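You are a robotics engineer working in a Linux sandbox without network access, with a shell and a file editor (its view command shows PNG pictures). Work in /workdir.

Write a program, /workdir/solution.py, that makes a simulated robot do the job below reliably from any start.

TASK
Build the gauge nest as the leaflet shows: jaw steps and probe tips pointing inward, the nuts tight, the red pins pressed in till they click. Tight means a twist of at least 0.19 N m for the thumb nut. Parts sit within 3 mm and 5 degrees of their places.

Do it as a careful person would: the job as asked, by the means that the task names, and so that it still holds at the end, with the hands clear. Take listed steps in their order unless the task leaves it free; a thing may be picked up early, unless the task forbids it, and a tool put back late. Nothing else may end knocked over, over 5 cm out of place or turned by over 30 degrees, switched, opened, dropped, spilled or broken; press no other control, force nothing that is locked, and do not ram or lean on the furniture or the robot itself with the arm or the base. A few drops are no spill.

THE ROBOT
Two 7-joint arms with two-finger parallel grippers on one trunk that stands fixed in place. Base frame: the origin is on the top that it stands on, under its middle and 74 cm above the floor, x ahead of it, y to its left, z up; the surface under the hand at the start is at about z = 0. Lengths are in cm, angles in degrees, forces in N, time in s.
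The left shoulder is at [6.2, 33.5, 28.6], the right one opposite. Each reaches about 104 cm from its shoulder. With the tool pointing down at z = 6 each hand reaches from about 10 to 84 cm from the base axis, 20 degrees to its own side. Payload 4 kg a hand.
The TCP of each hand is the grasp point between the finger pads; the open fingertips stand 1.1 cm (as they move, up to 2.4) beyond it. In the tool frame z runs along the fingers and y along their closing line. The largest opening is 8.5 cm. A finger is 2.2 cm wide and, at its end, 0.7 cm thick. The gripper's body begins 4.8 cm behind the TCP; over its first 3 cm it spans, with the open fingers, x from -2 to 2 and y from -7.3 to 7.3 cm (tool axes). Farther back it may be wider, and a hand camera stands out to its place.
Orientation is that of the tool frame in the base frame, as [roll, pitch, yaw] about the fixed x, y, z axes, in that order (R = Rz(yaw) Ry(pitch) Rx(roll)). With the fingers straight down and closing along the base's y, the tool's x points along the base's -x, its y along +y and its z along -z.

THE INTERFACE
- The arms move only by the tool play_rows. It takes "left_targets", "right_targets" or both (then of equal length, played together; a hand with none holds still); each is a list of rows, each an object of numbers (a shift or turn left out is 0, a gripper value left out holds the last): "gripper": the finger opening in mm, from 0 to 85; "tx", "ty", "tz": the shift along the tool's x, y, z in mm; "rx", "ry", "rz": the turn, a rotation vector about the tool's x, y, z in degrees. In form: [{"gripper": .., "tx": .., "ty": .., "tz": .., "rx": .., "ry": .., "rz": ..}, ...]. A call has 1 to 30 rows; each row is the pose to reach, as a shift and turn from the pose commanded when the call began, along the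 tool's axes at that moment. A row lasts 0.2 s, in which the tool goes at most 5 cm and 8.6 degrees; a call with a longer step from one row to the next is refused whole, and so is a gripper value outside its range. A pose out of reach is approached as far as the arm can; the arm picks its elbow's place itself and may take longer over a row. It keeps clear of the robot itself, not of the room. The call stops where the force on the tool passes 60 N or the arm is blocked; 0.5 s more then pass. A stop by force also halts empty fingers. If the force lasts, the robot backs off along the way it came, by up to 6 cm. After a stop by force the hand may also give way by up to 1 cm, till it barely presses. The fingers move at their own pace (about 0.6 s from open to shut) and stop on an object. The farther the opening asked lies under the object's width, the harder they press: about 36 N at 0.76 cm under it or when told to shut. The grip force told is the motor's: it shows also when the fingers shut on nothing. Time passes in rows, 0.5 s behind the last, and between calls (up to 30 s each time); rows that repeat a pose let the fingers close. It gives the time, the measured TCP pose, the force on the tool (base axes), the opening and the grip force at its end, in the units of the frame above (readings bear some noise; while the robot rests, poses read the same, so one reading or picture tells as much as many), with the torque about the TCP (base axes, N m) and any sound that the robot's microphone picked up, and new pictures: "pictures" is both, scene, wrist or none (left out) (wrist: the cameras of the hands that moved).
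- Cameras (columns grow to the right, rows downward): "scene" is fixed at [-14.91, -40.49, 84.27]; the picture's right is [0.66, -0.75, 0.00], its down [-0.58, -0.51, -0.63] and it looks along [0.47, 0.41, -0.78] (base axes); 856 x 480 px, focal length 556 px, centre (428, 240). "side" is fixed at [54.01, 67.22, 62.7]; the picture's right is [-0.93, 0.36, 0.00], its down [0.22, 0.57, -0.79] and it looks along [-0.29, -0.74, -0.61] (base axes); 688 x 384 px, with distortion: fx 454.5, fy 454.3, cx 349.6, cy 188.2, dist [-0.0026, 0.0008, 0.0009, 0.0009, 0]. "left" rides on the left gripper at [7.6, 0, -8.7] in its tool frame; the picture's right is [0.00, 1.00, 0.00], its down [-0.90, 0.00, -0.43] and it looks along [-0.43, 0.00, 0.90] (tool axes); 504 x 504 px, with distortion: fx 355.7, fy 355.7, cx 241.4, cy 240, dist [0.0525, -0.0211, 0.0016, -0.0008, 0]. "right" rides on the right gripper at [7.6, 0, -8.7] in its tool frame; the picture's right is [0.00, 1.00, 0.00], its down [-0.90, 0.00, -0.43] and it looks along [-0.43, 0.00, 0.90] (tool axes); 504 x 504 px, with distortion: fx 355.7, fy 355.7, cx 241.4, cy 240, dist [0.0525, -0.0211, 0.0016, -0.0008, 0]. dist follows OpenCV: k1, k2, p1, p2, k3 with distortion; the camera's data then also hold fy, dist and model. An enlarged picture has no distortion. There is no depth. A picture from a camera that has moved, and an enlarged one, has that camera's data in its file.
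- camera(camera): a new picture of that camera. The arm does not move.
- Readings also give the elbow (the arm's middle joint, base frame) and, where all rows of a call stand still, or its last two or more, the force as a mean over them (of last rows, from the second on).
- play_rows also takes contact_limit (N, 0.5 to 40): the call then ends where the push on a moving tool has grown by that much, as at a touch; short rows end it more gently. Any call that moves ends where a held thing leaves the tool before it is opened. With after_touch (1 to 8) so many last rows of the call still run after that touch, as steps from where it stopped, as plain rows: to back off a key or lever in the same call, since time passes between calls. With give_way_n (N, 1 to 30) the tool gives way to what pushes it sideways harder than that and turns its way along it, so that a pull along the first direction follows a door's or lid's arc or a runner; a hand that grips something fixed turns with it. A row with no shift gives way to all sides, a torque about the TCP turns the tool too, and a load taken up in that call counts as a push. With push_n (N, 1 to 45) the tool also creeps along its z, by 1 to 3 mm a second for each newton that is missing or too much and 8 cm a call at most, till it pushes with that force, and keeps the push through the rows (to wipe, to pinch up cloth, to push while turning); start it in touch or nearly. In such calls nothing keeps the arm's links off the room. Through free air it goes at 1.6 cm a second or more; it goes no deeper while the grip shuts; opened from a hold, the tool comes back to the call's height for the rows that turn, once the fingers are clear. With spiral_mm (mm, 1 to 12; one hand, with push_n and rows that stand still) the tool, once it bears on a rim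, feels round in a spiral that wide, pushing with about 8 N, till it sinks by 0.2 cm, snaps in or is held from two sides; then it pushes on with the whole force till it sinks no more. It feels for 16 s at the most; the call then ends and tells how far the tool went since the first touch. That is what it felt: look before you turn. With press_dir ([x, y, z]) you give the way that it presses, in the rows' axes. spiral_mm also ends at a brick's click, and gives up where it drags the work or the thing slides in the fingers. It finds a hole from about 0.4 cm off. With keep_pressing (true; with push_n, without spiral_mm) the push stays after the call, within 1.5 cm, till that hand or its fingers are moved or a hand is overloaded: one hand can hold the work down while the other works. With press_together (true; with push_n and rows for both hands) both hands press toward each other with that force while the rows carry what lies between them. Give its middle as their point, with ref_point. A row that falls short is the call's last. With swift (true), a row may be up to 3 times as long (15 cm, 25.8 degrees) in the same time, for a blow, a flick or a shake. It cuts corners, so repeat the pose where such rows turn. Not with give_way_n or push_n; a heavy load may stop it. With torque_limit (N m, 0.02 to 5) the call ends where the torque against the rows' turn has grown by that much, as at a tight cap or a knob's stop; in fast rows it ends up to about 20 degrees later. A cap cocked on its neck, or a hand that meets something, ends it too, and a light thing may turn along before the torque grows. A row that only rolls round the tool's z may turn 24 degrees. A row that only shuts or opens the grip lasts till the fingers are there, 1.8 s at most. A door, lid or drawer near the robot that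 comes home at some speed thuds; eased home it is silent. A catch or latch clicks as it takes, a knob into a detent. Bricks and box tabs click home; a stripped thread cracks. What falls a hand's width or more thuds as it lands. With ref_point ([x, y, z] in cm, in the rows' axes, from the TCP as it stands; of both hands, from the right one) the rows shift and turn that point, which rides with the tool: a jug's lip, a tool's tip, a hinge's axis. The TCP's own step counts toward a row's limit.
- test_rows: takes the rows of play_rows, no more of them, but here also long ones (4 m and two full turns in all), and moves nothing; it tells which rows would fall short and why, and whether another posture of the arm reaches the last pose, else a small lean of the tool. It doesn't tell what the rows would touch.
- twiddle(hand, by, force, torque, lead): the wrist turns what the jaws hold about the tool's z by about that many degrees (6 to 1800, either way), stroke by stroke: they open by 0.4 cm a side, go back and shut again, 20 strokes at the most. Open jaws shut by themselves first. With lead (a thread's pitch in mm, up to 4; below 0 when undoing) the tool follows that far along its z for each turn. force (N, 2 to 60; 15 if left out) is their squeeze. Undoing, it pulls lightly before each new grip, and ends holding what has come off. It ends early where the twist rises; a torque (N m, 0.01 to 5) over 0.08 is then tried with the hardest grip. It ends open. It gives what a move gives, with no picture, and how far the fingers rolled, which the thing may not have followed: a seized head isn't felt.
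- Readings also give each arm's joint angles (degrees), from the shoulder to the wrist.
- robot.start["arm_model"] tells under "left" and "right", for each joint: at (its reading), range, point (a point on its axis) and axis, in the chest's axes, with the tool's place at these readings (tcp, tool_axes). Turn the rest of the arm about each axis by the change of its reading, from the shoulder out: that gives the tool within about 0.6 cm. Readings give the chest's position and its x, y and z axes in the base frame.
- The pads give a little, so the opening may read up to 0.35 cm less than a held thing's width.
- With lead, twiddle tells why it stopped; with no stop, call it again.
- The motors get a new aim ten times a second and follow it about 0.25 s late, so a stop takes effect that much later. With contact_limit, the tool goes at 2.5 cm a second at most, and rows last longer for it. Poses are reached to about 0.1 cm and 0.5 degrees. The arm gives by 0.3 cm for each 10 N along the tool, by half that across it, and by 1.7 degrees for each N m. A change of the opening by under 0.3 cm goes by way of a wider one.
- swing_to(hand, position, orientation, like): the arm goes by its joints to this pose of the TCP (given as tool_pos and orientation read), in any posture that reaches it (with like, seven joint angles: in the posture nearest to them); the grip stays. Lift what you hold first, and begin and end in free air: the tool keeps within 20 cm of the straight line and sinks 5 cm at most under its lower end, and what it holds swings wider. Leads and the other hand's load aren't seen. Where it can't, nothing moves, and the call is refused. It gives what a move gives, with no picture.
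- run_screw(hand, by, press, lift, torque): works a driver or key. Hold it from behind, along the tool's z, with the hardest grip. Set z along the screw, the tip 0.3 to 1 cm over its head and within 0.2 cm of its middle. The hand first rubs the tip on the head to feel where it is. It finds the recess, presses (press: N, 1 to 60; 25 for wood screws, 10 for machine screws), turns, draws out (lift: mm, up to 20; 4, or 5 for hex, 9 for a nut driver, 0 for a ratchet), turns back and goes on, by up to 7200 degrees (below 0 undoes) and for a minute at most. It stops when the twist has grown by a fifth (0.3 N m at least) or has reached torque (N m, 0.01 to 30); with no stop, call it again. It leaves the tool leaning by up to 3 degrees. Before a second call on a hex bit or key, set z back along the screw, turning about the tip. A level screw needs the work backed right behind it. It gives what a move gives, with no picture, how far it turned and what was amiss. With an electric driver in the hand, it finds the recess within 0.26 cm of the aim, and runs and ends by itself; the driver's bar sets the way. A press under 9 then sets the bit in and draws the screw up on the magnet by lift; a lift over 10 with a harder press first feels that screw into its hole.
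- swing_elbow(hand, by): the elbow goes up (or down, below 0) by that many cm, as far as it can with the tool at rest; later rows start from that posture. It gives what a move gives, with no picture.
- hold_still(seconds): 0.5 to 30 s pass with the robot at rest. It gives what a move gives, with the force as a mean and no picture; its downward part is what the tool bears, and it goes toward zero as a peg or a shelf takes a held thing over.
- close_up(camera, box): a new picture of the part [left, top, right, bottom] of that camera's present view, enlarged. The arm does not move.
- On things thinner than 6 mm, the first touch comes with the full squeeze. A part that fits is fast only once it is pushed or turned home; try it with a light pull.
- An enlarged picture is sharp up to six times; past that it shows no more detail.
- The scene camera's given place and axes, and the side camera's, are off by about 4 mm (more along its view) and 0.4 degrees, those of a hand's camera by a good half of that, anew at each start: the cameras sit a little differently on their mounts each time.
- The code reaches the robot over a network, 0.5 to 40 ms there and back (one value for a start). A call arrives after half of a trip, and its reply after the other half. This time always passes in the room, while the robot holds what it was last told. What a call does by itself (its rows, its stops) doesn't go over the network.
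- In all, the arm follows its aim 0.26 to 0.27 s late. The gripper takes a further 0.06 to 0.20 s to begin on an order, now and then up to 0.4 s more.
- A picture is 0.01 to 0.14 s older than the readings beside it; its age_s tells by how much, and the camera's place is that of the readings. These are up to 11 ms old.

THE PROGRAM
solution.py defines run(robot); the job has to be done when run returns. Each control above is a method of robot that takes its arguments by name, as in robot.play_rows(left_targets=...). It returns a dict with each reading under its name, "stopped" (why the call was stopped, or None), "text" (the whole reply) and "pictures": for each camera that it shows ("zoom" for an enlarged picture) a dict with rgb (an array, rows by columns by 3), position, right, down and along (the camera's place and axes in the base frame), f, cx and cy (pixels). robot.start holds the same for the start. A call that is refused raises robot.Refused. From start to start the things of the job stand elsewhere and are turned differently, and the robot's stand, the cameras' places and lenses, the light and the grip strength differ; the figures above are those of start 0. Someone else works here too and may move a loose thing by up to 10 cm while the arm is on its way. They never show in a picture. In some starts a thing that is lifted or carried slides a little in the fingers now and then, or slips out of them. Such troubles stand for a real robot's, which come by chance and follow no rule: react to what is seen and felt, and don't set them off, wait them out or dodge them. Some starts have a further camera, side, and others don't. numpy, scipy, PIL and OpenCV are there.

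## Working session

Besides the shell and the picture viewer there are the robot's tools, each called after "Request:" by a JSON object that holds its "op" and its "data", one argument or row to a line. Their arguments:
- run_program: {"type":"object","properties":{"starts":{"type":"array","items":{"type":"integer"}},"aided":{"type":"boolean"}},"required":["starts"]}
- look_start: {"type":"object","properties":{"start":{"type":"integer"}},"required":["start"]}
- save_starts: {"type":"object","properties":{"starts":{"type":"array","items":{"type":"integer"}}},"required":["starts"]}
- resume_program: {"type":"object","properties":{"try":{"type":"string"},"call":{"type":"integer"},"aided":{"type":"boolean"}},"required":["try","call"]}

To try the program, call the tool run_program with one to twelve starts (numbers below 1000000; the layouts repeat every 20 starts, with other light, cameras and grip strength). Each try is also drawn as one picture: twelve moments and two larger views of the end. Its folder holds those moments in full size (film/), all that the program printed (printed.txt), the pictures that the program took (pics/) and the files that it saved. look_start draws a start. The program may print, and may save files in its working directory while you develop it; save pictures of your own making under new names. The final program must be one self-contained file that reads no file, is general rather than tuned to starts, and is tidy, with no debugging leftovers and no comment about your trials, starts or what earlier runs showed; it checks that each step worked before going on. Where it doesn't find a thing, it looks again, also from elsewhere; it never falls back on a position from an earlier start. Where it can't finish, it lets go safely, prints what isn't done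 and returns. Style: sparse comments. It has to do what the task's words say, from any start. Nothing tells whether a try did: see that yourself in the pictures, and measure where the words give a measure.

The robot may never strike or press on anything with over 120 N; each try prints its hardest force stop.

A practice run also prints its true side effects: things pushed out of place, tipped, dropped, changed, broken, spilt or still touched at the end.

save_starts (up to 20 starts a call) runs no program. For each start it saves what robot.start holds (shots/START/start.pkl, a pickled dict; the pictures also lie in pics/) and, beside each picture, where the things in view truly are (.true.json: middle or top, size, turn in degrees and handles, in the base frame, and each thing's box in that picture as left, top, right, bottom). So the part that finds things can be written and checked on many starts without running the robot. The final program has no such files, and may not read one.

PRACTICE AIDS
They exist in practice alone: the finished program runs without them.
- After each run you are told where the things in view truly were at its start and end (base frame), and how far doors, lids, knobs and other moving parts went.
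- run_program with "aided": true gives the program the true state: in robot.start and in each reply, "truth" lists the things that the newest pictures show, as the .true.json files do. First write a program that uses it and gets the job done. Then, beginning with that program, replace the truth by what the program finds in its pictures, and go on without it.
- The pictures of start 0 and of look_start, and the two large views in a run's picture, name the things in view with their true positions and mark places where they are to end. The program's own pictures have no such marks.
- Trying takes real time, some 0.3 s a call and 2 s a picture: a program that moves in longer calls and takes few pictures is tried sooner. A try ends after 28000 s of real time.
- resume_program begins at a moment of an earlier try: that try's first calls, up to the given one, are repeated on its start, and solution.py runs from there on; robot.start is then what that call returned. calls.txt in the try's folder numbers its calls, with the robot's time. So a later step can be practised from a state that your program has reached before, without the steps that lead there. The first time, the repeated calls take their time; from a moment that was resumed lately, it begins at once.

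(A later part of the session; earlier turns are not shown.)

Request:
{"op": "run_program", "data": {
  "starts": [500,502,503,506,507,512,513,515,501,509,518,524]
}}

```text
start 500: the program ran to its end; ended at 1619 s after 532 calls; force stops 0; side effects: none; picture: runs/028_start500/film.png
truly, at the start (base frame, cm): centring cone middle [42.3, -24.6, 2.6], turned 179.0 degrees; stepped jaw middle [10.9, 6.7, 0.9], turned 46.0 degrees; gauge probe middle [35.5, 5.2, 2.0], turned 60.0 degrees; stepped jaw middle [55.8, -16.2, 0.9], turned 33.0 degrees; gauge probe middle [31.9, 16.2, 2.4], turned 153.0 degrees; stepped jaw middle [16.4, -6.5, 0.9], turned -162.0 degrees; gauge probe middle [21.5, 8.4, 2.0], turned 22.0 degrees; thumb nut middle [12.8, 22.4, 0.9], turned 26.0 degrees; locking pin middle [22.6, -2.0, 1.1], turned 176.0 degrees; thumb nut middle [16.8, -15.3, 0.9], turned -75.0 degrees; locking pin middle [38.3, -2.4, 1.5], turned 128.0 degrees; thumb nut middle [12.4, -23.6, 0.9], turned 25.0 degrees; locking pin middle [27.5, -1.8, 1.5], turned 3.0 degrees; leaflet middle [54.5, 12.8, 13.3], turned -94.0 degrees; pin stand middle [35.5, -11.5, 1.3], turned -90.0 degrees; probe rest middle [33.0, 36.5, 1.3], turned -90.0 degrees
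truly, at the end (base frame, cm): centring cone middle [28.0, 13.0, 3.8], turned -173.0 degrees; stepped jaw middle [30.7, 17.7, 2.1], turned 60.0 degrees; gauge probe middle [36.5, 13.0, 3.5], turned 0.0 degrees; stepped jaw middle [22.6, 13.0, 2.1], turned 180.0 degrees; gauge probe middle [23.8, 5.6, 3.5], turned -120.0 degrees; stepped jaw middle [30.7, 8.3, 2.1], turned -60.0 degrees; gauge probe middle [23.7, 20.4, 3.5], turned 120.0 degrees; thumb nut middle [31.2, 7.5, 3.8], turned -33.0 degrees; locking pin middle [21.4, 21.9, 4.3], turned -51.0 degrees; thumb nut middle [31.2, 18.5, 3.8], turned -99.0 degrees; locking pin middle [23.6, 2.8, 4.3], turned 162.0 degrees; thumb nut middle [21.6, 13.0, 3.8], turned -39.0 degrees; locking pin middle [39.1, 14.3, 4.3], turned -27.0 degrees; probe rest middle [33.0, 36.5, 1.3], turned -90.0 degrees
Trying again: the probe slipped out
Trying again: the probe slipped out
Trying again: the cone slipped out
Trying again: no free way for the left arm
Trying again: the pin slipped out
The gauge nest is built.

start 502: the program ran to its end; ended at 1796 s after 599 calls; force stops 0; side effects: none; picture: runs/028_start502/film.png
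truly, at the start (base frame, cm): centring cone middle [49.3, -29.1, 2.6], turned -177.0 degrees; stepped jaw middle [17.1, -0.6, 0.9], turned -125.0 degrees; gauge probe middle [43.7, 28.3, 1.2], turned 2.0 degrees; stepped jaw middle [24.5, -36.5, 0.9], turned -39.0 degrees; gauge probe middle [30.0, 16.8, 1.4], turned 73.0 degrees; stepped jaw middle [9.9, -25.4, 0.9], turned 94.0 degrees; gauge probe middle [45.3, 8.1, 1.5], turned 59.0 degrees; thumb nut middle [47.0, -15.3, 0.9], turned -46.0 degrees; locking pin middle [31.5, -20.1, 1.5], turned -89.0 degrees; thumb nut middle [33.5, -36.3, 0.9], turned -122.0 degrees; locking pin middle [40.1, 0.5, 2.7], turned -68.0 degrees; thumb nut middle [56.0, -21.8, 0.9], turned -54.0 degrees; locking pin middle [50.5, -0.5, 1.5], turned -138.0 degrees; leaflet middle [60.9, 3.0, 13.3], turned -90.0 degrees; pin stand middle [40.5, -21.5, 1.3], turned -90.0 degrees
truly, at the end (base frame, cm): centring cone middle [33.0, 3.0, 3.8], turned -92.0 degrees; stepped jaw middle [27.6, 3.0, 2.1], turned -180.0 degrees; gauge probe middle [41.5, 3.0, 3.5], turned 0.0 degrees; stepped jaw middle [35.7, -1.7, 2.1], turned -60.0 degrees; gauge probe middle [28.7, 10.4, 3.5], turned 120.0 degrees; stepped jaw middle [35.7, 7.7, 2.1], turned 60.0 degrees; gauge probe middle [28.7, -4.4, 3.5], turned -120.0 degrees; thumb nut middle [36.2, -2.5, 3.8], turned -38.0 degrees; locking pin middle [28.6, -7.2, 4.3], turned -132.0 degrees; thumb nut middle [36.2, 8.6, 3.8], turned -98.0 degrees; locking pin middle [26.4, 12.0, 4.3], turned -143.0 degrees; thumb nut middle [26.6, 3.0, 3.8], turned 131.0 degrees; locking pin middle [44.1, 4.3, 4.3], turned 22.0 degrees; probe rest middle [37.0, 31.4, 1.3], turned -108.0 degrees
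Trying again: the pin slipped out
Trying again: the cone slipped out
Trying again: the nut slipped out
Trying again: the nut slipped out
Trying again: the nut slipped out
Trying again: the nut slipped out
Trying again: the probe slipped out
The gauge nest is built.

start 503: the program ran to its end; ended at 1318 s after 391 calls; force stops 0; side effects: none; picture: runs/028_start503/film.png
truly, at the start (base frame, cm): centring cone middle [25.9, -39.0, 2.6], turned 93.0 degrees; stepped jaw middle [46.2, -27.8, 0.9], turned -39.0 degrees; gauge probe middle [28.8, 37.1, 0.8], turned -90.0 degrees; stepped jaw middle [22.9, -19.7, 0.9], turned -163.0 degrees; gauge probe middle [44.6, -1.8, 1.1], turned 169.0 degrees; stepped jaw middle [46.9, -13.6, 0.9], turned 104.0 degrees; gauge probe middle [45.3, 38.5, 1.4], turned -156.0 degrees; thumb nut middle [21.2, -4.3, 0.9], turned -32.0 degrees; locking pin middle [17.0, 0.9, 1.5], turned 171.0 degrees; thumb nut middle [14.7, -14.4, 0.9], turned 17.0 degrees; locking pin middle [26.8, 12.6, 2.7], turned -130.0 degrees; thumb nut middle [13.7, -30.9, 0.9], turned 176.0 degrees; locking pin middle [19.7, 5.5, 1.5], turned 55.0 degrees; leaflet middle [61.5, 11.9, 13.3], turned -89.0 degrees; pin stand middle [40.5, -16.5, 1.3], turned -90.0 degrees; probe rest middle [38.7, 33.3, 1.3], turned -93.0 degrees
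truly, at the end (base frame, cm): centring cone middle [33.0, 8.0, 3.8], turned 89.0 degrees; stepped jaw middle [35.7, 12.7, 2.1], turned 59.0 degrees; gauge probe middle [41.5, 8.1, 3.5], turned 0.0 degrees; stepped jaw middle [35.7, 3.3, 2.1], turned -60.0 degrees; gauge probe middle [28.7, 15.5, 3.5], turned 120.0 degrees; stepped jaw middle [27.6, 8.0, 2.1], turned 180.0 degrees; gauge probe middle [28.7, 0.6, 3.5], turned -120.0 degrees; thumb nut middle [36.2, 13.6, 3.8], turned -55.0 degrees; locking pin middle [26.4, 17.0, 4.3], turned 159.0 degrees; thumb nut middle [26.6, 8.0, 3.8], turned 63.0 degrees; locking pin middle [28.5, -2.2, 4.3], turned -137.0 degrees; thumb nut middle [36.2, 2.5, 3.8], turned 90.0 degrees; locking pin middle [44.1, 9.3, 4.3], turned 99.0 degrees; probe rest middle [38.7, 33.3, 1.3], turned -93.0 degrees
Trying again: the nut slipped out
The gauge nest is built.

start 506: the program ran to its end; ended at 1415 s after 399 calls; force stops 0; side effects: none; picture: runs/028_start506/film.png
truly, at the start (base frame, cm): centring cone middle [34.6, -40.4, 2.6], turned -83.0 degrees; stepped jaw middle [49.3, -18.7, 0.9], turned -41.0 degrees; gauge probe middle [40.3, 1.2, 2.0], turned -95.0 degrees; stepped jaw middle [33.0, -13.6, 0.9], turned -33.0 degrees; gauge probe middle [43.8, 13.4, 1.8], turned -155.0 degrees; stepped jaw middle [12.8, -21.6, 0.9], turned 83.0 degrees; gauge probe middle [47.7, 28.4, 0.8], turned -88.0 degrees; thumb nut middle [10.6, -7.5, 0.9], turned 178.0 degrees; locking pin middle [32.4, -17.3, 1.1], turned 93.0 degrees; thumb nut middle [20.2, -6.6, 0.9], turned 111.0 degrees; locking pin middle [36.1, -22.7, 1.5], turned 76.0 degrees; thumb nut middle [40.7, -3.9, 0.9], turned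 110.0 degrees; locking pin middle [23.6, 1.0, 2.7], turned -50.0 degrees; leaflet middle [62.4, 10.9, 13.3], turned -90.0 degrees; pin stand middle [40.5, -16.5, 1.3], turned -90.0 degrees; probe rest middle [38.0, 31.5, 1.3], turned -90.0 degrees
truly, at the end (base frame, cm): centring cone middle [33.0, 8.0, 3.8], turned -94.0 degrees; stepped jaw middle [27.6, 8.0, 2.1], turned 180.0 degrees; gauge probe middle [41.6, 8.0, 3.5], turned 0.0 degrees; stepped jaw middle [35.6, 3.4, 2.1], turned -60.0 degrees; gauge probe middle [28.7, 0.5, 3.5], turned -120.0 degrees; stepped jaw middle [35.7, 12.7, 2.1], turned 60.0 degrees; gauge probe middle [28.7, 15.4, 3.5], turned 120.0 degrees; thumb nut middle [26.6, 8.0, 3.8], turned 152.0 degrees; locking pin middle [26.4, 17.0, 4.3], turned -120.0 degrees; thumb nut middle [36.2, 13.6, 3.8], turned 41.0 degrees; locking pin middle [28.6, -2.2, 4.3], turned 111.0 degrees; thumb nut middle [36.2, 2.5, 3.8], turned 96.0 degrees; locking pin middle [44.1, 9.3, 4.3], turned 4.0 degrees; probe rest middle [38.0, 31.5, 1.3], turned -90.0 degrees
The gauge nest is built.

start 507: the program ran to its end; ended at 1342 s after 417 calls; force stops 0; side effects: none; picture: runs/028_start507/film.png
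truly, at the start (base frame, cm): centring cone middle [27.3, -12.4, 2.6], turned -83.0 degrees; stepped jaw middle [52.3, -11.4, 0.9], turned -160.0 degrees; gauge probe middle [18.2, 17.9, 1.2], turned -18.0 degrees; stepped jaw middle [9.7, -3.7, 0.9], turned 82.0 degrees; gauge probe middle [25.4, 34.9, 0.8], turned 171.0 degrees; stepped jaw middle [19.9, 1.3, 0.9], turned -12.0 degrees; gauge probe middle [39.2, 32.1, 0.8], turned 125.0 degrees; thumb nut middle [40.3, 5.4, 0.9], turned 24.0 degrees; locking pin middle [26.7, 1.4, 1.5], turned -126.0 degrees; thumb nut middle [53.0, -23.2, 0.9], turned 43.0 degrees; locking pin middle [44.5, -3.2, 1.5], turned -164.0 degrees; thumb nut middle [37.8, -22.8, 0.9], turned -158.0 degrees; locking pin middle [22.9, 7.7, 1.5], turned -123.0 degrees; leaflet middle [59.2, 14.4, 13.3], turned -85.0 degrees; pin stand middle [40.5, -6.5, 1.3], turned -90.0 degrees; probe rest middle [38.0, 41.5, 1.3], turned -90.0 degrees
truly, at the end (base frame, cm): centring cone middle [33.0, 18.0, 3.8], turned -7.0 degrees; stepped jaw middle [27.6, 18.0, 2.1], turned -180.0 degrees; gauge probe middle [41.5, 18.0, 3.5], turned 0.0 degrees; stepped jaw middle [35.7, 22.7, 2.1], turned 60.0 degrees; gauge probe middle [28.7, 10.5, 3.5], turned -120.0 degrees; stepped jaw middle [35.7, 13.3, 2.1], turned -60.0 degrees; gauge probe middle [28.7, 25.3, 3.5], turned 120.0 degrees; thumb nut middle [36.2, 23.5, 3.8], turned -6.0 degrees; locking pin middle [28.6, 7.8, 4.3], turned 161.0 degrees; thumb nut middle [26.6, 18.0, 3.8], turned 63.0 degrees; locking pin middle [26.4, 26.9, 4.3], turned -165.0 degrees; thumb nut middle [36.2, 12.5, 3.8], turned 170.0 degrees; locking pin middle [44.1, 19.3, 4.3], turned -76.0 degrees; probe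 rest middle [38.0, 41.5, 1.3], turned -90.0 degrees
Trying again: the cone slipped out
Trying again: the nut slipped out
The gauge nest is built.

start 512: the program ran to its end; ended at 1336 s after 394 calls; force stops 0; side effects: none; picture: runs/028_start512/film.png
truly, at the start (base frame, cm): centring cone middle [20.7, -24.0, 2.6], turned -165.0 degrees; stepped jaw middle [27.8, -12.0, 0.9], turned 135.0 degrees; gauge probe middle [14.8, 23.2, 0.8], turned -63.0 degrees; stepped jaw middle [29.4, -21.9, 0.9], turned -128.0 degrees; gauge probe middle [32.9, 4.2, 2.0], turned 45.0 degrees; stepped jaw middle [12.6, -16.1, 0.9], turned 165.0 degrees; gauge probe middle [30.8, 29.4, 0.8], turned -29.0 degrees; thumb nut middle [17.0, 4.6, 0.9], turned -23.0 degrees; locking pin middle [11.2, 1.3, 1.5], turned -26.0 degrees; thumb nut middle [40.1, 18.3, 0.9], turned 10.0 degrees; locking pin middle [16.8, -0.1, 1.5], turned 88.0 degrees; thumb nut middle [40.8, -1.1, 0.9], turned -94.0 degrees; locking pin middle [15.8, 9.9, 1.5], turned -82.0 degrees; leaflet middle [56.7, 18.3, 13.3], turned -91.0 degrees; pin stand middle [35.5, -11.5, 1.3], turned -90.0 degrees; probe rest middle [33.0, 39.0, 1.3], turned -56.0 degrees
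truly, at the end (base frame, cm): centring cone middle [28.0, 13.0, 3.8], turned 172.0 degrees; stepped jaw middle [22.5, 13.0, 2.1], turned 180.0 degrees; gauge probe middle [23.8, 20.4, 3.5], turned 120.0 degrees; stepped jaw middle [30.7, 17.7, 2.1], turned 60.0 degrees; gauge probe middle [36.5, 13.0, 3.5], turned 0.0 degrees; stepped jaw middle [30.7, 8.3, 2.1], turned -60.0 degrees; gauge probe middle [23.7, 5.6, 3.5], turned -120.0 degrees; thumb nut middle [31.2, 7.5, 3.8], turned -73.0 degrees; locking pin middle [39.0, 14.3, 4.3], turned -61.0 degrees; thumb nut middle [31.2, 18.5, 3.8], turned 0.0 degrees; locking pin middle [23.5, 2.8, 4.3], turned 77.0 degrees; thumb nut middle [21.6, 13.0, 3.8], turned -68.0 degrees; locking pin middle [21.4, 21.9, 4.3], turned -107.0 degrees; probe rest middle [33.0, 39.0, 1.3], turned -56.0 degrees
The gauge nest is built.

start 513: the program ran to its end; ended at 1365 s after 390 calls; force stops 0; side effects: none; picture: runs/028_start513/film.png
truly, at the start (base frame, cm): centring cone middle [25.3, -16.5, 2.6], turned 79.0 degrees; stepped jaw middle [47.2, 11.1, 0.9], turned 150.0 degrees; gauge probe middle [30.3, 15.0, 2.0], turned -5.0 degrees; stepped jaw middle [51.4, -14.5, 0.9], turned -114.0 degrees; gauge probe middle [26.8, 44.5, 0.8], turned -32.0 degrees; stepped jaw middle [13.1, -7.8, 0.9], turned 10.0 degrees; gauge probe middle [45.2, 13.7, 1.5], turned -132.0 degrees; thumb nut middle [34.7, -13.2, 0.9], turned -95.0 degrees; locking pin middle [20.6, 5.3, 1.5], turned 120.0 degrees; thumb nut middle [35.4, -0.8, 0.9], turned -95.0 degrees; locking pin middle [27.4, -24.3, 1.5], turned 53.0 degrees; thumb nut middle [16.6, -21.2, 0.9], turned -45.0 degrees; locking pin middle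 [19.2, -5.6, 1.5], turned 38.0 degrees; leaflet middle [62.1, 18.3, 13.3], turned -91.0 degrees; pin stand middle [40.5, -6.5, 1.3], turned -90.0 degrees; probe rest middle [38.0, 41.5, 1.3], turned -90.0 degrees
truly, at the end (base frame, cm): centring cone middle [33.0, 18.0, 3.8], turned 31.0 degrees; stepped jaw middle [35.7, 22.7, 2.1], turned 60.0 degrees; gauge probe middle [41.5, 18.0, 3.5], turned 0.0 degrees; stepped jaw middle [27.7, 18.0, 2.1], turned -180.0 degrees; gauge probe middle [28.8, 10.6, 3.5], turned -120.0 degrees; stepped jaw middle [35.7, 13.4, 2.1], turned -60.0 degrees; gauge probe middle [28.7, 25.4, 3.5], turned 120.0 degrees; thumb nut middle [26.6, 18.0, 3.8], turned -117.0 degrees; locking pin middle [26.4, 26.9, 4.3], turned 103.0 degrees; thumb nut middle [36.2, 23.5, 3.8], turned -88.0 degrees; locking pin middle [44.1, 19.3, 4.3], turned 1.0 degrees; thumb nut middle [36.2, 12.5, 3.8], turned -67.0 degrees; locking pin middle [28.6, 7.8, 4.3], turned 12.0 degrees; probe rest middle [38.0, 41.5, 1.3], turned -90.0 degrees
The gauge nest is built.

start 515: the program ran to its end; ended at 1333 s after 411 calls; force stops 0; side effects: none; picture: runs/028_start515/film.png
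truly, at the start (base frame, cm): centring cone middle [28.5, -16.5, 2.6], turned -154.0 degrees; stepped jaw middle [9.4, 11.7, 0.9], turned 70.0 degrees; gauge probe middle [28.2, 27.5, 0.8], turned -176.0 degrees; stepped jaw middle [33.6, -27.0, 0.9], turned -158.0 degrees; gauge probe middle [24.3, 14.6, 2.1], turned 118.0 degrees; stepped jaw middle [58.3, -13.0, 0.9], turned 86.0 degrees; gauge probe middle [37.4, 12.4, 2.0], turned 123.0 degrees; thumb nut middle [33.0, -6.7, 0.9], turned -53.0 degrees; locking pin middle [17.7, -13.1, 1.5], turned 142.0 degrees; thumb nut middle [23.2, 1.4, 0.9], turned -49.0 degrees; locking pin middle [41.6, -27.0, 1.5], turned 76.0 degrees; thumb nut middle [48.0, -20.7, 0.9], turned 45.0 degrees; locking pin middle [35.7, -21.1, 1.5], turned 62.0 degrees; leaflet middle [58.4, 13.8, 13.3], turned -97.0 degrees; pin stand middle [40.5, -11.5, 1.3], turned -90.0 degrees; probe rest middle [38.0, 36.5, 1.3], turned -90.0 degrees
truly, at the end (base frame, cm): centring cone middle [33.0, 13.0, 3.8], turned 155.0 degrees; stepped jaw middle [35.7, 17.8, 2.1], turned 60.0 degrees; gauge probe middle [28.7, 5.5, 3.5], turned -120.0 degrees; stepped jaw middle [27.5, 13.0, 2.1], turned -180.0 degrees; gauge probe middle [41.6, 13.1, 3.5], turned 0.0 degrees; stepped jaw middle [35.7, 8.3, 2.1], turned -60.0 degrees; gauge probe middle [28.7, 20.4, 3.5], turned 120.0 degrees; thumb nut middle [36.2, 18.6, 3.8], turned -52.0 degrees; locking pin middle [44.1, 14.3, 4.3], turned 163.0 degrees; thumb nut middle [36.2, 7.5, 3.8], turned -39.0 degrees; locking pin middle [28.6, 2.8, 4.3], turned 163.0 degrees; thumb nut middle [26.6, 13.0, 3.8], turned 26.0 degrees; locking pin middle [26.4, 22.0, 4.3], turned 163.0 degrees; probe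 rest middle [38.0, 36.5, 1.3], turned -90.0 degrees
The gauge nest is built.

start 501: the program ran to its end; ended at 1358 s after 408 calls; force stops 0; side effects: none; picture: runs/028_start501/film.png
truly, at the start (base frame, cm): centring cone middle [18.1, -34.1, 2.6], turned -176.0 degrees; stepped jaw middle [43.9, -35.9, 0.9], turned 142.0 degrees; gauge probe middle [31.9, 37.3, 0.8], turned 124.0 degrees; stepped jaw middle [15.6, -9.5, 0.9], turned -136.0 degrees; gauge probe middle [25.5, 27.5, 0.8], turned -31.0 degrees; stepped jaw middle [35.3, -31.8, 0.9], turned 175.0 degrees; gauge probe middle [21.9, 16.6, 0.8], turned -119.0 degrees; thumb nut middle [41.6, -16.6, 0.9], turned 5.0 degrees; locking pin middle [29.7, 10.7, 2.7], turned -84.0 degrees; thumb nut middle [16.9, -20.4, 0.9], turned -118.0 degrees; locking pin middle [50.6, 4.3, 1.1], turned -46.0 degrees; thumb nut middle [24.0, -12.5, 0.9], turned 155.0 degrees; locking pin middle [48.0, 8.5, 1.5], turned -103.0 degrees; leaflet middle [62.6, 11.8, 13.3], turned -91.0 degrees; pin stand middle [43.9, -7.3, 1.3], turned -125.0 degrees; probe rest middle [41.0, 33.0, 1.3], turned -87.0 degrees
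truly, at the end (base frame, cm): centring cone middle [33.0, 8.0, 3.8], turned -155.0 degrees; stepped jaw middle [35.7, 12.6, 2.1], turned 60.0 degrees; gauge probe middle [28.7, 15.4, 3.5], turned 120.0 degrees; stepped jaw middle [35.7, 3.4, 2.1], turned -60.0 degrees; gauge probe middle [41.5, 8.1, 3.5], turned 0.0 degrees; stepped jaw middle [27.6, 8.0, 2.1], turned -180.0 degrees; gauge probe middle [28.7, 0.6, 3.5], turned -120.0 degrees; thumb nut middle [26.6, 8.0, 3.8], turned -85.0 degrees; locking pin middle [44.1, 9.3, 4.3], turned -114.0 degrees; thumb nut middle [36.2, 2.5, 3.8], turned -141.0 degrees; locking pin middle [28.6, -2.2, 4.3], turned -88.0 degrees; thumb nut middle [36.2, 13.6, 3.8], turned 136.0 degrees; locking pin middle [26.4, 16.9, 4.3], turned -155.0 degrees; probe rest middle [41.0, 33.0, 1.3], turned -87.0 degrees
The gauge nest is built.

start 509: the program ran to its end; ended at 1462 s after 491 calls; force stops 1, the hardest at 60 N; side effects: none; picture: runs/028_start509/film.png
truly, at the start (base frame, cm): centring cone middle [48.6, -37.4, 2.6], turned -118.0 degrees; stepped jaw middle [24.0, -13.6, 0.9], turned 95.0 degrees; gauge probe middle [27.4, 24.0, 0.8], turned 60.0 degrees; stepped jaw middle [14.0, 1.6, 0.9], turned 26.0 degrees; gauge probe middle [30.1, 11.6, 0.8], turned 43.0 degrees; stepped jaw middle [2.5, -24.3, 0.9], turned 26.0 degrees; gauge probe middle [42.6, 13.0, 0.8], turned -176.0 degrees; thumb nut middle [17.3, -10.7, 0.9], turned 158.0 degrees; locking pin middle [31.8, -32.7, 1.5], turned -127.0 degrees; thumb nut middle [27.7, -21.7, 0.9], turned -30.0 degrees; locking pin middle [43.6, -9.5, 1.5], turned 15.0 degrees; thumb nut middle [38.9, -16.7, 0.9], turned 12.0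 degrees; locking pin middle [37.6, 0.1, 2.7], turned 71.0 degrees; pin stand middle [40.5, -26.5, 1.3], turned -90.0 degrees; probe rest middle [38.0, 21.5, 1.3], turned -90.0 degrees; leaflet middle [60.3, -5.2, 13.3], turned -84.0 degrees
truly, at the end (base frame, cm): centring cone middle [33.0, -1.9, 3.8], turned -15.0 degrees; stepped jaw middle [27.6, -2.0, 2.1], turned 180.0 degrees; gauge probe middle [41.5, -2.0, 3.5], turned 0.0 degrees; stepped jaw middle [35.7, -6.7, 2.1], turned -60.0 degrees; gauge probe middle [28.7, -9.3, 3.5], turned -120.0 degrees; stepped jaw middle [35.7, 2.7, 2.1], turned 60.0 degrees; gauge probe middle [28.7, 5.4, 3.5], turned 120.0 degrees; thumb nut middle [36.2, -7.5, 3.8], turned 84.0 degrees; locking pin middle [26.4, 6.9, 4.3], turned -156.0 degrees; thumb nut middle [36.2, 3.6, 3.8], turned 1.0 degrees; locking pin middle [28.6, -12.2, 4.3], turned 23.0 degrees; thumb nut middle [26.6, -2.0, 3.8], turned 31.0 degrees; locking pin middle [44.1, -0.7, 4.3], turned 100.0 degrees
Trying again: no place for the jaw
The gauge nest is built.

start 518: the program ran to its end; ended at 1283 s after 392 calls; force stops 0; side effects: none; picture: runs/028_start518/film.png
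truly, at the start (base frame, cm): centring cone middle [17.2, -13.6, 2.6], turned 85.0 degrees; stepped jaw middle [13.7, -3.0, 0.9], turned -1.0 degrees; gauge probe middle [27.1, 12.5, 0.8], turned -23.0 degrees; stepped jaw middle [6.1, -13.2, 0.9], turned 180.0 degrees; gauge probe middle [46.1, 24.1, 0.8], turned 139.0 degrees; stepped jaw middle [41.3, -14.8, 0.9], turned 66.0 degrees; gauge probe middle [26.2, 27.0, 0.8], turned 29.0 degrees; thumb nut middle [32.6, -44.9, 0.9], turned -25.0 degrees; locking pin middle [35.4, 0.3, 2.7], turned 9.0 degrees; thumb nut middle [47.7, -15.4, 0.9], turned -55.0 degrees; locking pin middle [34.3, -13.2, 2.7], turned -151.0 degrees; thumb nut middle [13.3, -23.2, 0.9], turned -160.0 degrees; locking pin middle [25.7, -35.2, 1.5], turned 130.0 degrees; leaflet middle [61.4, -2.2, 13.3], turned -91.0 degrees; probe rest middle [40.8, 17.1, 1.3], turned -94.0 degrees; pin stand middle [40.5, -26.5, 1.3], turned -90.0 degrees
truly, at the end (base frame, cm): centring cone middle [33.0, -2.0, 3.8], turned 43.0 degrees; stepped jaw middle [35.7, -6.7, 2.1], turned -60.0 degrees; gauge probe middle [41.5, -2.0, 3.5], turned 0.0 degrees; stepped jaw middle [27.6, -2.0, 2.1], turned -180.0 degrees; gauge probe middle [28.7, -9.4, 3.5], turned -120.0 degrees; stepped jaw middle [35.7, 2.7, 2.1], turned 60.0 degrees; gauge probe middle [28.7, 5.4, 3.5], turned 120.0 degrees; thumb nut middle [26.6, -2.0, 3.8], turned -60.0 degrees; locking pin middle [44.1, -0.7, 4.3], turned -42.0 degrees; thumb nut middle [36.2, -7.5, 3.8], turned -66.0 degrees; locking pin middle [28.6, -12.2, 4.3], turned -154.0 degrees; thumb nut middle [36.2, 3.6, 3.8], turned -154.0 degrees; locking pin middle [26.4, 7.0, 4.3], turned 125.0 degrees
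The gauge nest is built.

start 524: the program ran to its end; ended at 1424 s after 432 calls; force stops 0; side effects: none; picture: runs/028_start524/film.png
truly, at the start (base frame, cm): centring cone middle [15.0, -17.9, 2.6], turned 161.0 degrees; stepped jaw middle [20.9, 6.3, 0.9], turned 58.0 degrees; gauge probe middle [32.5, 35.2, 0.8], turned 175.0 degrees; stepped jaw middle [40.4, -19.4, 0.9], turned 101.0 degrees; gauge probe middle [39.2, 9.9, 2.0], turned -89.0 degrees; stepped jaw middle [52.6, -8.2, 0.9], turned -126.0 degrees; gauge probe middle [31.1, 14.4, 2.2], turned -45.0 degrees; thumb nut middle [43.8, 32.5, 0.9], turned -139.0 degrees; locking pin middle [41.3, 27.9, 1.5], turned -87.0 degrees; thumb nut middle [11.0, -9.3, 0.9], turned 146.0 degrees; locking pin middle [29.1, -11.2, 1.5], turned 101.0 degrees; thumb nut middle [31.7, -2.1, 0.9], turned -110.0 degrees; locking pin middle [22.7, -2.2, 1.5], turned 75.0 degrees; leaflet middle [61.5, 27.5, 13.3], turned -89.0 degrees; pin stand middle [40.5, -6.5, 1.3], turned -90.0 degrees; probe rest middle [38.0, 41.5, 1.3], turned -90.0 degrees
truly, at the end (base frame, cm): centring cone middle [33.0, 18.0, 3.8], turned -112.0 degrees; stepped jaw middle [35.7, 22.6, 2.1], turned 60.0 degrees; gauge probe middle [28.7, 25.4, 3.5], turned 120.0 degrees; stepped jaw middle [27.5, 18.0, 2.1], turned -180.0 degrees; gauge probe middle [41.6, 18.1, 3.5], turned 0.0 degrees; stepped jaw middle [35.7, 13.3, 2.1], turned -60.0 degrees; gauge probe middle [28.7, 10.5, 3.5], turned -120.0 degrees; thumb nut middle [36.2, 23.6, 3.8], turned 169.0 degrees; locking pin middle [44.0, 19.3, 4.3], turned -124.0 degrees; thumb nut middle [26.6, 18.0, 3.8], turned 117.0 degrees; locking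 pin middle [26.4, 26.9, 4.3], turned 57.0 degrees; thumb nut middle [36.2, 12.5, 3.8], turned -110.0 degrees; locking pin middle [28.6, 7.8, 4.3], turned 129.0 degrees; probe rest middle [38.0, 41.5, 1.3], turned -90.0 degrees; steel ring middle [-3.7, -60.4, 37.5], turned -110.0 degrees
The gauge nest is built.
```

```bash
cd /workdir && cp solution.py tools/final_028.py && cp -r src src_028 && cat runs/028_start509/printed.txt && sed -n 1,140p runs/028_start509/calls.txt | cut -c1-200; ls runs/028_start509/pics | head -80
```

```text
Trying again: no place for the jaw
The gauge nest is built.
1 1.2 s play_rows
2 2.1 s play_rows
3 9.6 s swing_to
4 17.3 s swing_to
5 17.4 s close_up
6 21.8 s swing_to
7 21.9 s close_up
8 26.3 s swing_to
9 26.4 s close_up
10 31.4 s swing_to
11 34.0 s swing_to
12 34.1 s close_up
13 36.5 s swing_to
14 36.5 s close_up
15 39.8 s swing_to
16 39.8 s close_up
17 47.9 s swing_to
18 47.9 s close_up
19 51.0 s swing_to
20 51.0 s close_up
21 56.4 s swing_to
22 56.4 s close_up
23 62.1 s swing_to
24 62.1 s close_up
25 71.8 s swing_to
26 76.2 s swing_to
27 76.3 s close_up
28 79.3 s swing_to
29 79.3 s close_up
30 85.7 s swing_to
31 85.7 s close_up
32 90.5 s swing_to
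33 90.5 s close_up
34 126.1 s swing_to
35 126.2 s close_up
36 127.5 s close_up
37 130.5 s play_rows
38 131.8 s play_rows
39 131.8 s close_up
40 133.9 s play_rows
41 135.1 s play_rows
42 136.3 s play_rows
43 137.2 s play_rows
44 140.2 s swing_to
45 140.2 s close_up
46 142.1 s play_rows
47 145.2 s play_rows
48 146.4 s play_rows
49 147.5 s play_rows
50 148.7 s play_rows
51 154.9 s swing_to
52 156.1 s play_rows
53 156.1 s close_up
54 157.0 s close_up
55 160.1 s play_rows
56 161.5 s play_rows
57 161.5 s close_up
58 163.6 s play_rows
59 164.6 s play_rows
60 165.8 s play_rows
61 166.7 s play_rows
62 170.2 s swing_to
63 170.2 s close_up
64 172.5 s play_rows
65 175.2 s play_rows
66 176.2 s play_rows
67 177.4 s play_rows
68 178.3 s play_rows
69 186.4 s swing_to
70 190.0 s swing_to
71 190.1 s close_up
72 191.3 s close_up
73 195.3 s play_rows
74 196.7 s play_rows
75 196.7 s close_up
76 198.6 s play_rows
77 199.8 s play_rows
78 200.9 s play_rows
79 201.9 s play_rows
80 205.6 s swing_to
81 205.6 s close_up
82 208.9 s play_rows
83 211.3 s play_rows
84 212.2 s play_rows
85 213.4 s play_rows
86 214.4 s play_rows
87 216.3 s swing_to
88 217.5 s play_rows
89 217.5 s close_up
90 218.4 s close_up
91 220.9 s play_rows
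92 222.2 s play_rows
93 222.3 s close_up
94 224.3 s play_rows
95 226.0 s play_rows
96 227.2 s play_rows
97 228.1 s play_rows
98 232.2 s swing_to
99 233.2 s swing_to
100 233.3 s close_up
101 234.3 s play_rows
102 236.1 s play_rows
103 239.3 s play_rows
104 240.4 s play_rows
105 241.6 s play_rows
106 242.7 s play_rows
107 242.8 s close_up
108 244.6 s swing_to
109 246.0 s play_rows
110 246.0 s close_up
111 255.4 s swing_to
112 255.4 s close_up
113 256.1 s close_up
114 261.1 s play_rows
115 262.4 s play_rows
116 262.5 s close_up
117 264.5 s play_rows
118 265.5 s play_rows
119 266.6 s play_rows
120 267.6 s play_rows
121 272.7 s swing_to
122 273.6 s swing_to
123 273.6 s close_up
124 275.4 s play_rows
125 278.2 s play_rows
126 279.2 s play_rows
127 280.3 s play_rows
128 281.3 s play_rows
129 282.1 s play_rows
130 285.6 s swing_to
131 286.8 s play_rows
132 286.8 s close_up
133 287.4 s close_up
134 291.2 s play_rows
135 292.5 s play_rows
136 292.6 s close_up
137 294.4 s play_rows
138 295.6 s play_rows
139 296.8 s play_rows
140 297.7 s play_rows
000_left.json
000_left.png
000_right.json
000_right.png
000_scene.json
000_scene.png
000_side.json
000_side.png
007_zoom.json
007_zoom.png
009_zoom.json
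009_zoom.png
012_zoom.json
012_zoom.png
016_zoom.json
016_zoom.png
019_zoom.json
019_zoom.png
021_zoom.json
021_zoom.png
024_zoom.json
024_zoom.png
026_zoom.json
026_zoom.png
029_zoom.json
029_zoom.png
032_zoom.json
032_zoom.png
036_zoom.json
036_zoom.png
039_zoom.json
039_zoom.png
042_zoom.json
042_zoom.png
044_zoom.json
044_zoom.png
047_zoom.json
047_zoom.png
048_zoom.json
048_zoom.png
051_zoom.json
051_zoom.png
058_zoom.json
058_zoom.png
068_zoom.json
068_zoom.png
069_zoom.json
069_zoom.png
072_zoom.json
072_zoom.png
079_zoom.json
079_zoom.png
089_zoom.json
089_zoom.png
090_zoom.json
090_zoom.png
094_zoom.json
094_zoom.png
100_zoom.json
100_zoom.png
109_zoom.json
109_zoom.png
110_zoom.json
110_zoom.png
114_zoom.json
114_zoom.png
122_zoom.json
122_zoom.png
129_zoom.json
129_zoom.png
133_zoom.json
133_zoom.png
135_zoom.json
135_zoom.png
136_zoom.json
136_zoom.png
140_zoom.json
140_zoom.png
147_zoom.json
147_zoom.png
```

View /workdir/runs/028_start509/film.png

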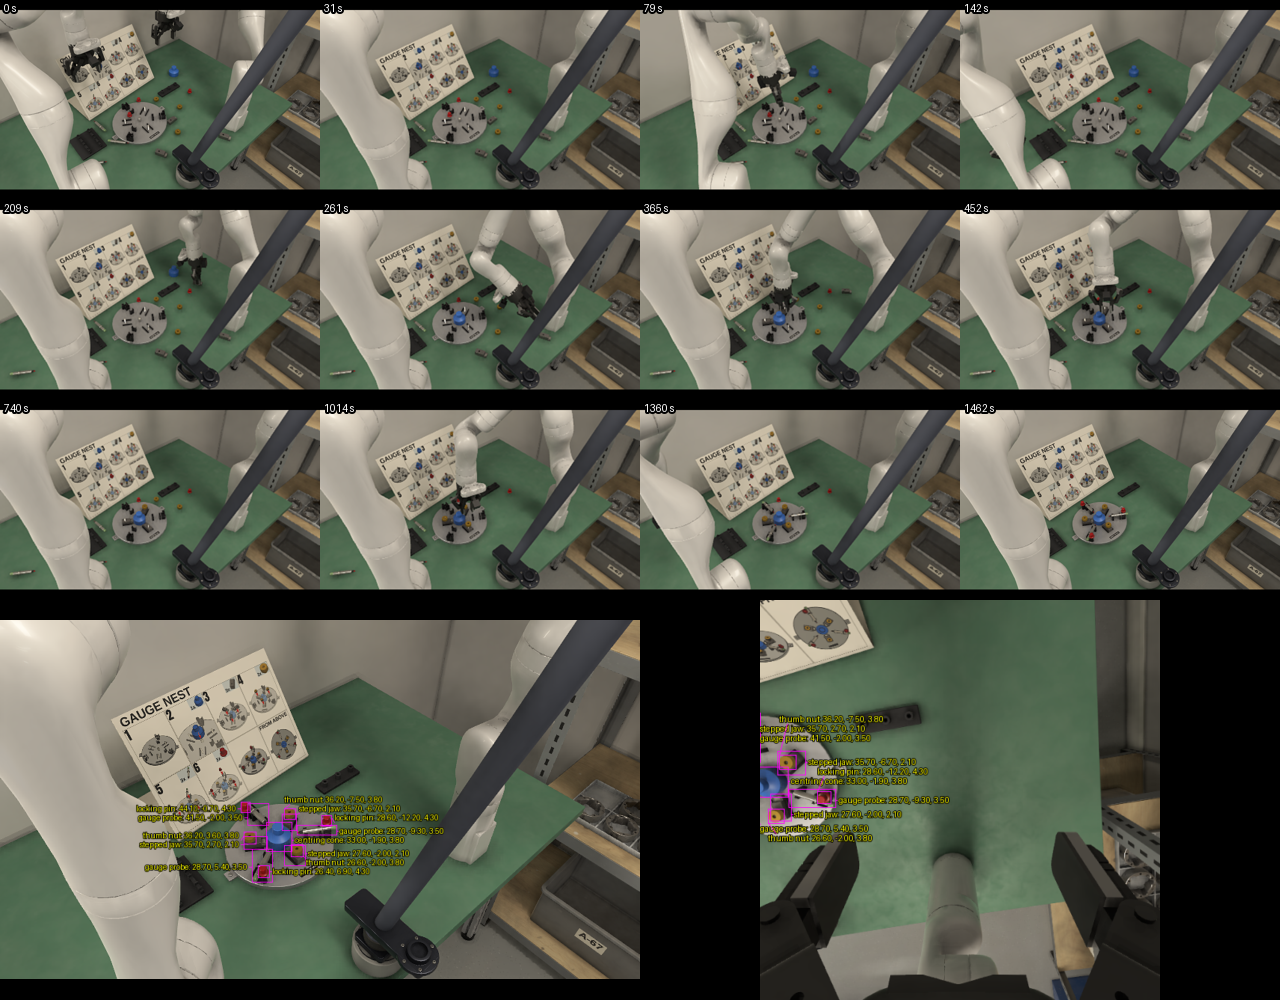

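```bash
cd /workdir && sed -n 140,275p runs/028_start509/calls.txt | awk '{printf "%s %s %s | ", $1,$2,$4; if (NR%6==0) print ""}'; echo; grep -c . runs/028_start509/calls.txt; ls runs/028_start509/film; cat src/x_dev.py | head -80
```

```text
140 297.7 play_rows | 141 302.0 swing_to | 142 302.0 close_up | 143 303.1 play_rows | 144 305.0 play_rows | 145 306.1 play_rows | 
146 307.0 swing_to | 147 307.0 close_up | 148 308.1 play_rows | 149 309.8 play_rows | 150 314.2 play_rows | 151 315.8 play_rows | 
152 316.9 play_rows | 153 317.9 play_rows | 154 317.9 close_up | 155 327.0 swing_to | 156 328.2 play_rows | 157 328.2 close_up | 
158 328.9 close_up | 159 332.6 play_rows | 160 333.9 play_rows | 161 334.0 close_up | 162 335.3 play_rows | 163 341.2 swing_to | 
164 342.4 play_rows | 165 342.4 close_up | 166 343.0 close_up | 167 346.3 play_rows | 168 347.6 play_rows | 169 347.7 close_up | 
170 349.5 play_rows | 171 350.5 play_rows | 172 351.6 play_rows | 173 352.6 play_rows | 174 356.5 swing_to | 175 357.5 swing_to | 
176 357.6 close_up | 177 358.6 play_rows | 178 360.4 play_rows | 179 364.8 play_rows | 180 365.9 play_rows | 181 367.1 play_rows | 
182 368.0 play_rows | 183 368.1 close_up | 184 372.3 swing_to | 185 373.4 play_rows | 186 373.5 close_up | 187 387.0 swing_to | 
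188 387.1 close_up | 189 387.7 close_up | 190 391.4 play_rows | 191 392.7 play_rows | 192 392.8 close_up | 193 394.6 play_rows | 
194 395.5 play_rows | 195 396.7 play_rows | 196 397.7 play_rows | 197 399.1 swing_to | 198 399.1 close_up | 199 402.7 play_rows | 
200 405.4 play_rows | 201 406.3 play_rows | 202 407.5 play_rows | 203 408.6 play_rows | 204 411.6 swing_to | 205 412.8 play_rows | 
206 412.9 close_up | 207 413.5 close_up | 208 417.2 play_rows | 209 418.5 play_rows | 210 418.6 close_up | 211 420.4 play_rows | 
212 421.3 play_rows | 213 422.7 play_rows | 214 423.6 play_rows | 215 428.9 swing_to | 216 430.0 swing_to | 217 430.0 close_up | 
218 433.7 play_rows | 219 434.4 play_rows | 220 437.0 play_rows | 221 441.0 play_rows | 222 443.0 play_rows | 223 443.8 swing_to | 
224 443.8 close_up | 225 448.5 play_rows | 226 449.4 play_rows | 227 450.4 play_rows | 228 452.1 swing_to | 229 453.5 play_rows | 
230 453.5 close_up | 231 461.4 swing_to | 232 461.4 close_up | 233 469.6 swing_to | 234 469.7 close_up | 235 474.5 swing_to | 
236 474.5 close_up | 237 477.5 swing_to | 238 477.5 close_up | 239 479.0 swing_to | 240 479.0 close_up | 241 487.9 swing_to | 
242 487.9 close_up | 243 488.6 close_up | 244 492.2 play_rows | 245 493.7 play_rows | 246 493.7 close_up | 247 495.6 play_rows | 
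248 496.8 play_rows | 249 497.9 play_rows | 250 498.9 play_rows | 251 500.8 swing_to | 252 500.8 close_up | 253 502.0 play_rows | 
254 502.7 play_rows | 255 504.8 play_rows | 256 505.7 play_rows | 257 506.7 swing_to | 258 506.7 close_up | 259 508.3 play_rows | 
260 510.1 play_rows | 261 511.3 play_rows | 262 512.2 play_rows | 263 513.4 play_rows | 264 514.3 play_rows | 265 514.4 close_up | 
266 517.5 swing_to | 267 518.5 play_rows | 268 520.6 play_rows | 269 583.5 twiddle | 270 655.3 twiddle | 271 695.9 twiddle | 
272 708.1 twiddle | 273 727.8 twiddle | 274 729.0 play_rows | 275 730.0 play_rows | 
491
00_0s.png
01_31s.png
02_79s.png
03_142s.png
04_209s.png
05_261s.png
06_365s.png
07_452s.png
08_740s.png
09_1014s.png
10_1360s.png
11_1462s.png


# ================================================================ development only
import pickle, time, traceback
DEV = dict(skip_tighten=False, stop_after=None, overlay=True)
_log, _calls, _views = [], [], []
_state = dict(t=0.0, depth=0, cpu=time.process_time())


def _r(v, n=2):
    return str((np.round(np.asarray(v, float), n) + 0.0).tolist()).replace(' ', '')


def _say(*a):
    line = '%6.1f #%d ' % (_state['t'], len(_calls)) + '  ' * _state['depth'] + ' '.join(str(x) for x in a)
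    _log.append(line)
    if _state.get('echo'):
        _print(line)


_print = print


def print(*a):
    _say('PRINT', *a)
    import sys
    if isinstance(sys.exc_info()[1], (ValueError, IndexError)):
        _say('!! TROUBLE BUG', traceback.format_exc())
    if not str(a[0]).startswith('Trying'):
        _print(*a)


def _desc(x):
    if isinstance(x, Thing):
        att = rest_of(x.kind, x.T)[0] if x.kind in RESTS else 0
        d = x.T[:3, 2 if x.kind in ROUND else 0]
        return f'{x.kind}{_r(x.middle)}' + (f'a{att}' if att else '') + (f'h{heading(d):.0f}e{90 - angle_between(d, Z):.0f}' if d[2] < .999 else '') + f's{x.score:.2f}'
    if isinstance(x, Arm):
        return x.name
    if isinstance(x, Grasp):
        return f'G({x.arm.name} {_desc(x.tool)} w{x.width} o{x.opening:.1f})'
    if isinstance(x, Seat):
        return f'{x.kind}{x.index}'
    if isinstance(x, np.ndarray) and x.shape == (4, 4):
        return f'P{_r(x[:3, 3])}y{heading(x[:3, 1]):.0f}t{angle_between(x[:3, 2], -Z):.0f}'
    if isinstance(x, np.ndarray):
        return str(_r(x))
    if isinstance(x, (list, tuple)):
        return '[' + ' '.join(_desc(y) for y in x[:6]) + ']'
    if isinstance(x, View):
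        return f'V{getattr(x, "n", "?")}'
    if isinstance(x, (float, np.floating)):
        return '%.2f' % x
    return str(x)


def _trace(cls, name, after=None, enter=True):
    if not hasattr(cls, name):
        return
    f = getattr(cls, name)

    def g(self, *a, **k):
        c = time.process_time()
        if enter:
            _say(name, *[_desc(x) for x in a])
        _state['depth'] += 1
        try:
            out = f(self, *a, **k)
        except Trouble as e:
            if not getattr(e, 'told', 0):
                e.told = 1
                _say('!! TROUBLE', e)
            raise
        finally:
            _state['depth'] -= 1
        extra = after(self, out, *a) if after else ''
        if out is not None or extra or not enter:
            _say('<-', name, *([] if enter else [_desc(x) for x in a[:1]]), _desc(out), extra, 'cpu%.1f' % (time.process_time() - c))
        return out
    setattr(cls, name, g)
```

```bash
cd /workdir && ls src && cat src/e_*.py 2>/dev/null | head -5; grep -n "^class \|^def " src/*.py | head -100
```

```text
a_geom.py
b_models.py
c_vision.py
d_arm.py
e_scene.py
f_plan.py
g_job.py
x0.py
x_dev.py


# ---------------------------------------------------------------- what lies where

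GOOD = 0.4
src/a_geom.py:22:def unit(v):
src/a_geom.py:27:def rot(axis, angle):
src/a_geom.py:34:def pose(p=(0, 0, 0), R=None):
src/a_geom.py:42:def turn(axis, angle):
src/a_geom.py:46:def inv(T):
src/a_geom.py:50:def apply(T, P):
src/a_geom.py:54:def shifted(T, d):
src/a_geom.py:58:def nudge(v):
src/a_geom.py:63:def rotvec(R):
src/a_geom.py:67:def angle_between(a, b):
src/a_geom.py:71:def included_angle(a, b, c):
src/a_geom.py:76:def align(a, b):
src/a_geom.py:84:def heading(v):
src/a_geom.py:88:def polar(r, angle, z=0.0):
src/a_geom.py:92:def wrap(a):
src/a_geom.py:96:def norm(v):
src/a_geom.py:100:def apart(A, B):
src/a_geom.py:105:def close(A, B, distance, angle):
src/a_geom.py:111:class Shape:
src/b_models.py:10:def plate_shape():
src/b_models.py:33:def cone_shape():
src/b_models.py:38:def jaw_shape():
src/b_models.py:50:def nut_shape():
src/b_models.py:55:def probe_shape():
src/b_models.py:62:def pin_shape():
src/b_models.py:67:def stand_shape():
src/b_models.py:74:def rest_shape():
src/b_models.py:81:def leaflet_shape():
src/b_models.py:105:def seat_pose(seat):
src/b_models.py:113:class Thing:
src/b_models.py:124:def gaps(P, slack, things):
src/b_models.py:135:def least(found):
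src/b_models.py:141:def fingertip(opening):
src/b_models.py:147:def hand_shape(opening):
src/b_models.py:169:def rod(shape, a, b, radius):
src/b_models.py:174:def mast_shape():
src/c_vision.py:8:def ramp(v, low, high):
src/c_vision.py:12:def chroma(rgb):
src/c_vision.py:18:def mat_colour(rgb):
src/c_vision.py:24:def tint_layers(rgb, mat):
src/c_vision.py:40:def templates(kind):
src/c_vision.py:62:def spread(items, n):
src/c_vision.py:66:def sector(normal):
src/c_vision.py:70:class View:
src/c_vision.py:255:def fit(thing, T, views, sigma, spans, axes=np.eye(3), prior=None, arm=None):
src/d_arm.py:10:class Trouble(Exception):
src/d_arm.py:14:class Defeat(Exception):
src/d_arm.py:18:class Link:
src/d_arm.py:35:class Arm:
src/e_scene.py:8:def resting(kind, R, xy, floor):
src/e_scene.py:15:def rest_of(kind, T):
src/e_scene.py:23:def nearest(kind, T, like):
src/e_scene.py:28:def lookalikes(kind, T):
src/e_scene.py:35:def in_hand(part, view, pads, expected):
src/e_scene.py:57:class Scene:
src/f_plan.py:26:def lean(T):
src/f_plan.py:30:def spins(kind, hold, T):
src/f_plan.py:40:def strain(q):
src/f_plan.py:46:def travel(a, b):
src/f_plan.py:50:def cramp(found):
src/f_plan.py:54:class Planner:
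src/g_job.py:15:class Cell:
src/g_job.py:479:def run(robot):
src/x0.py:5:def rpy(o): return Rot.from_euler('xyz', o, degrees=True).as_matrix()
src/x0.py:6:def Rz(a): return Rot.from_euler('z', a, degrees=True).as_matrix()
src/x0.py:7:def Ry(a): return Rot.from_euler('y', a, degrees=True).as_matrix()
src/x0.py:8:def Rx(a): return Rot.from_euler('x', a, degrees=True).as_matrix()
src/x0.py:11:class X:
src/x0.py:51:def dump(): pickle.dump(LOG, open('log.pkl', 'wb'))
src/x0.py:53:def ik(h, p, R):
src/x0.py:63:def swing(s, h, p, R):
src/x0.py:72:def look(s, h, target, dist, R):
src/x0.py:76:def show(s, h, tag):
src/x0.py:81:def fine(s, h, p, R, n=4, step=2, **kw):
src/x0.py:91:def down(s, h, d, lim=6, step=.5):
src/x_dev.py:10:def _r(v, n=2):
src/x_dev.py:14:def _say(*a):
src/x_dev.py:24:def print(*a):
src/x_dev.py:33:def _desc(x):
src/x_dev.py:57:def _trace(cls, name, after=None, enter=True):
src/x_dev.py:83:def _keep(c):
src/x_dev.py:90:class _Spy:
src/x_dev.py:119:def _look2(self, arm, *a, **k):
src/x_dev.py:145:def run(robot):
```

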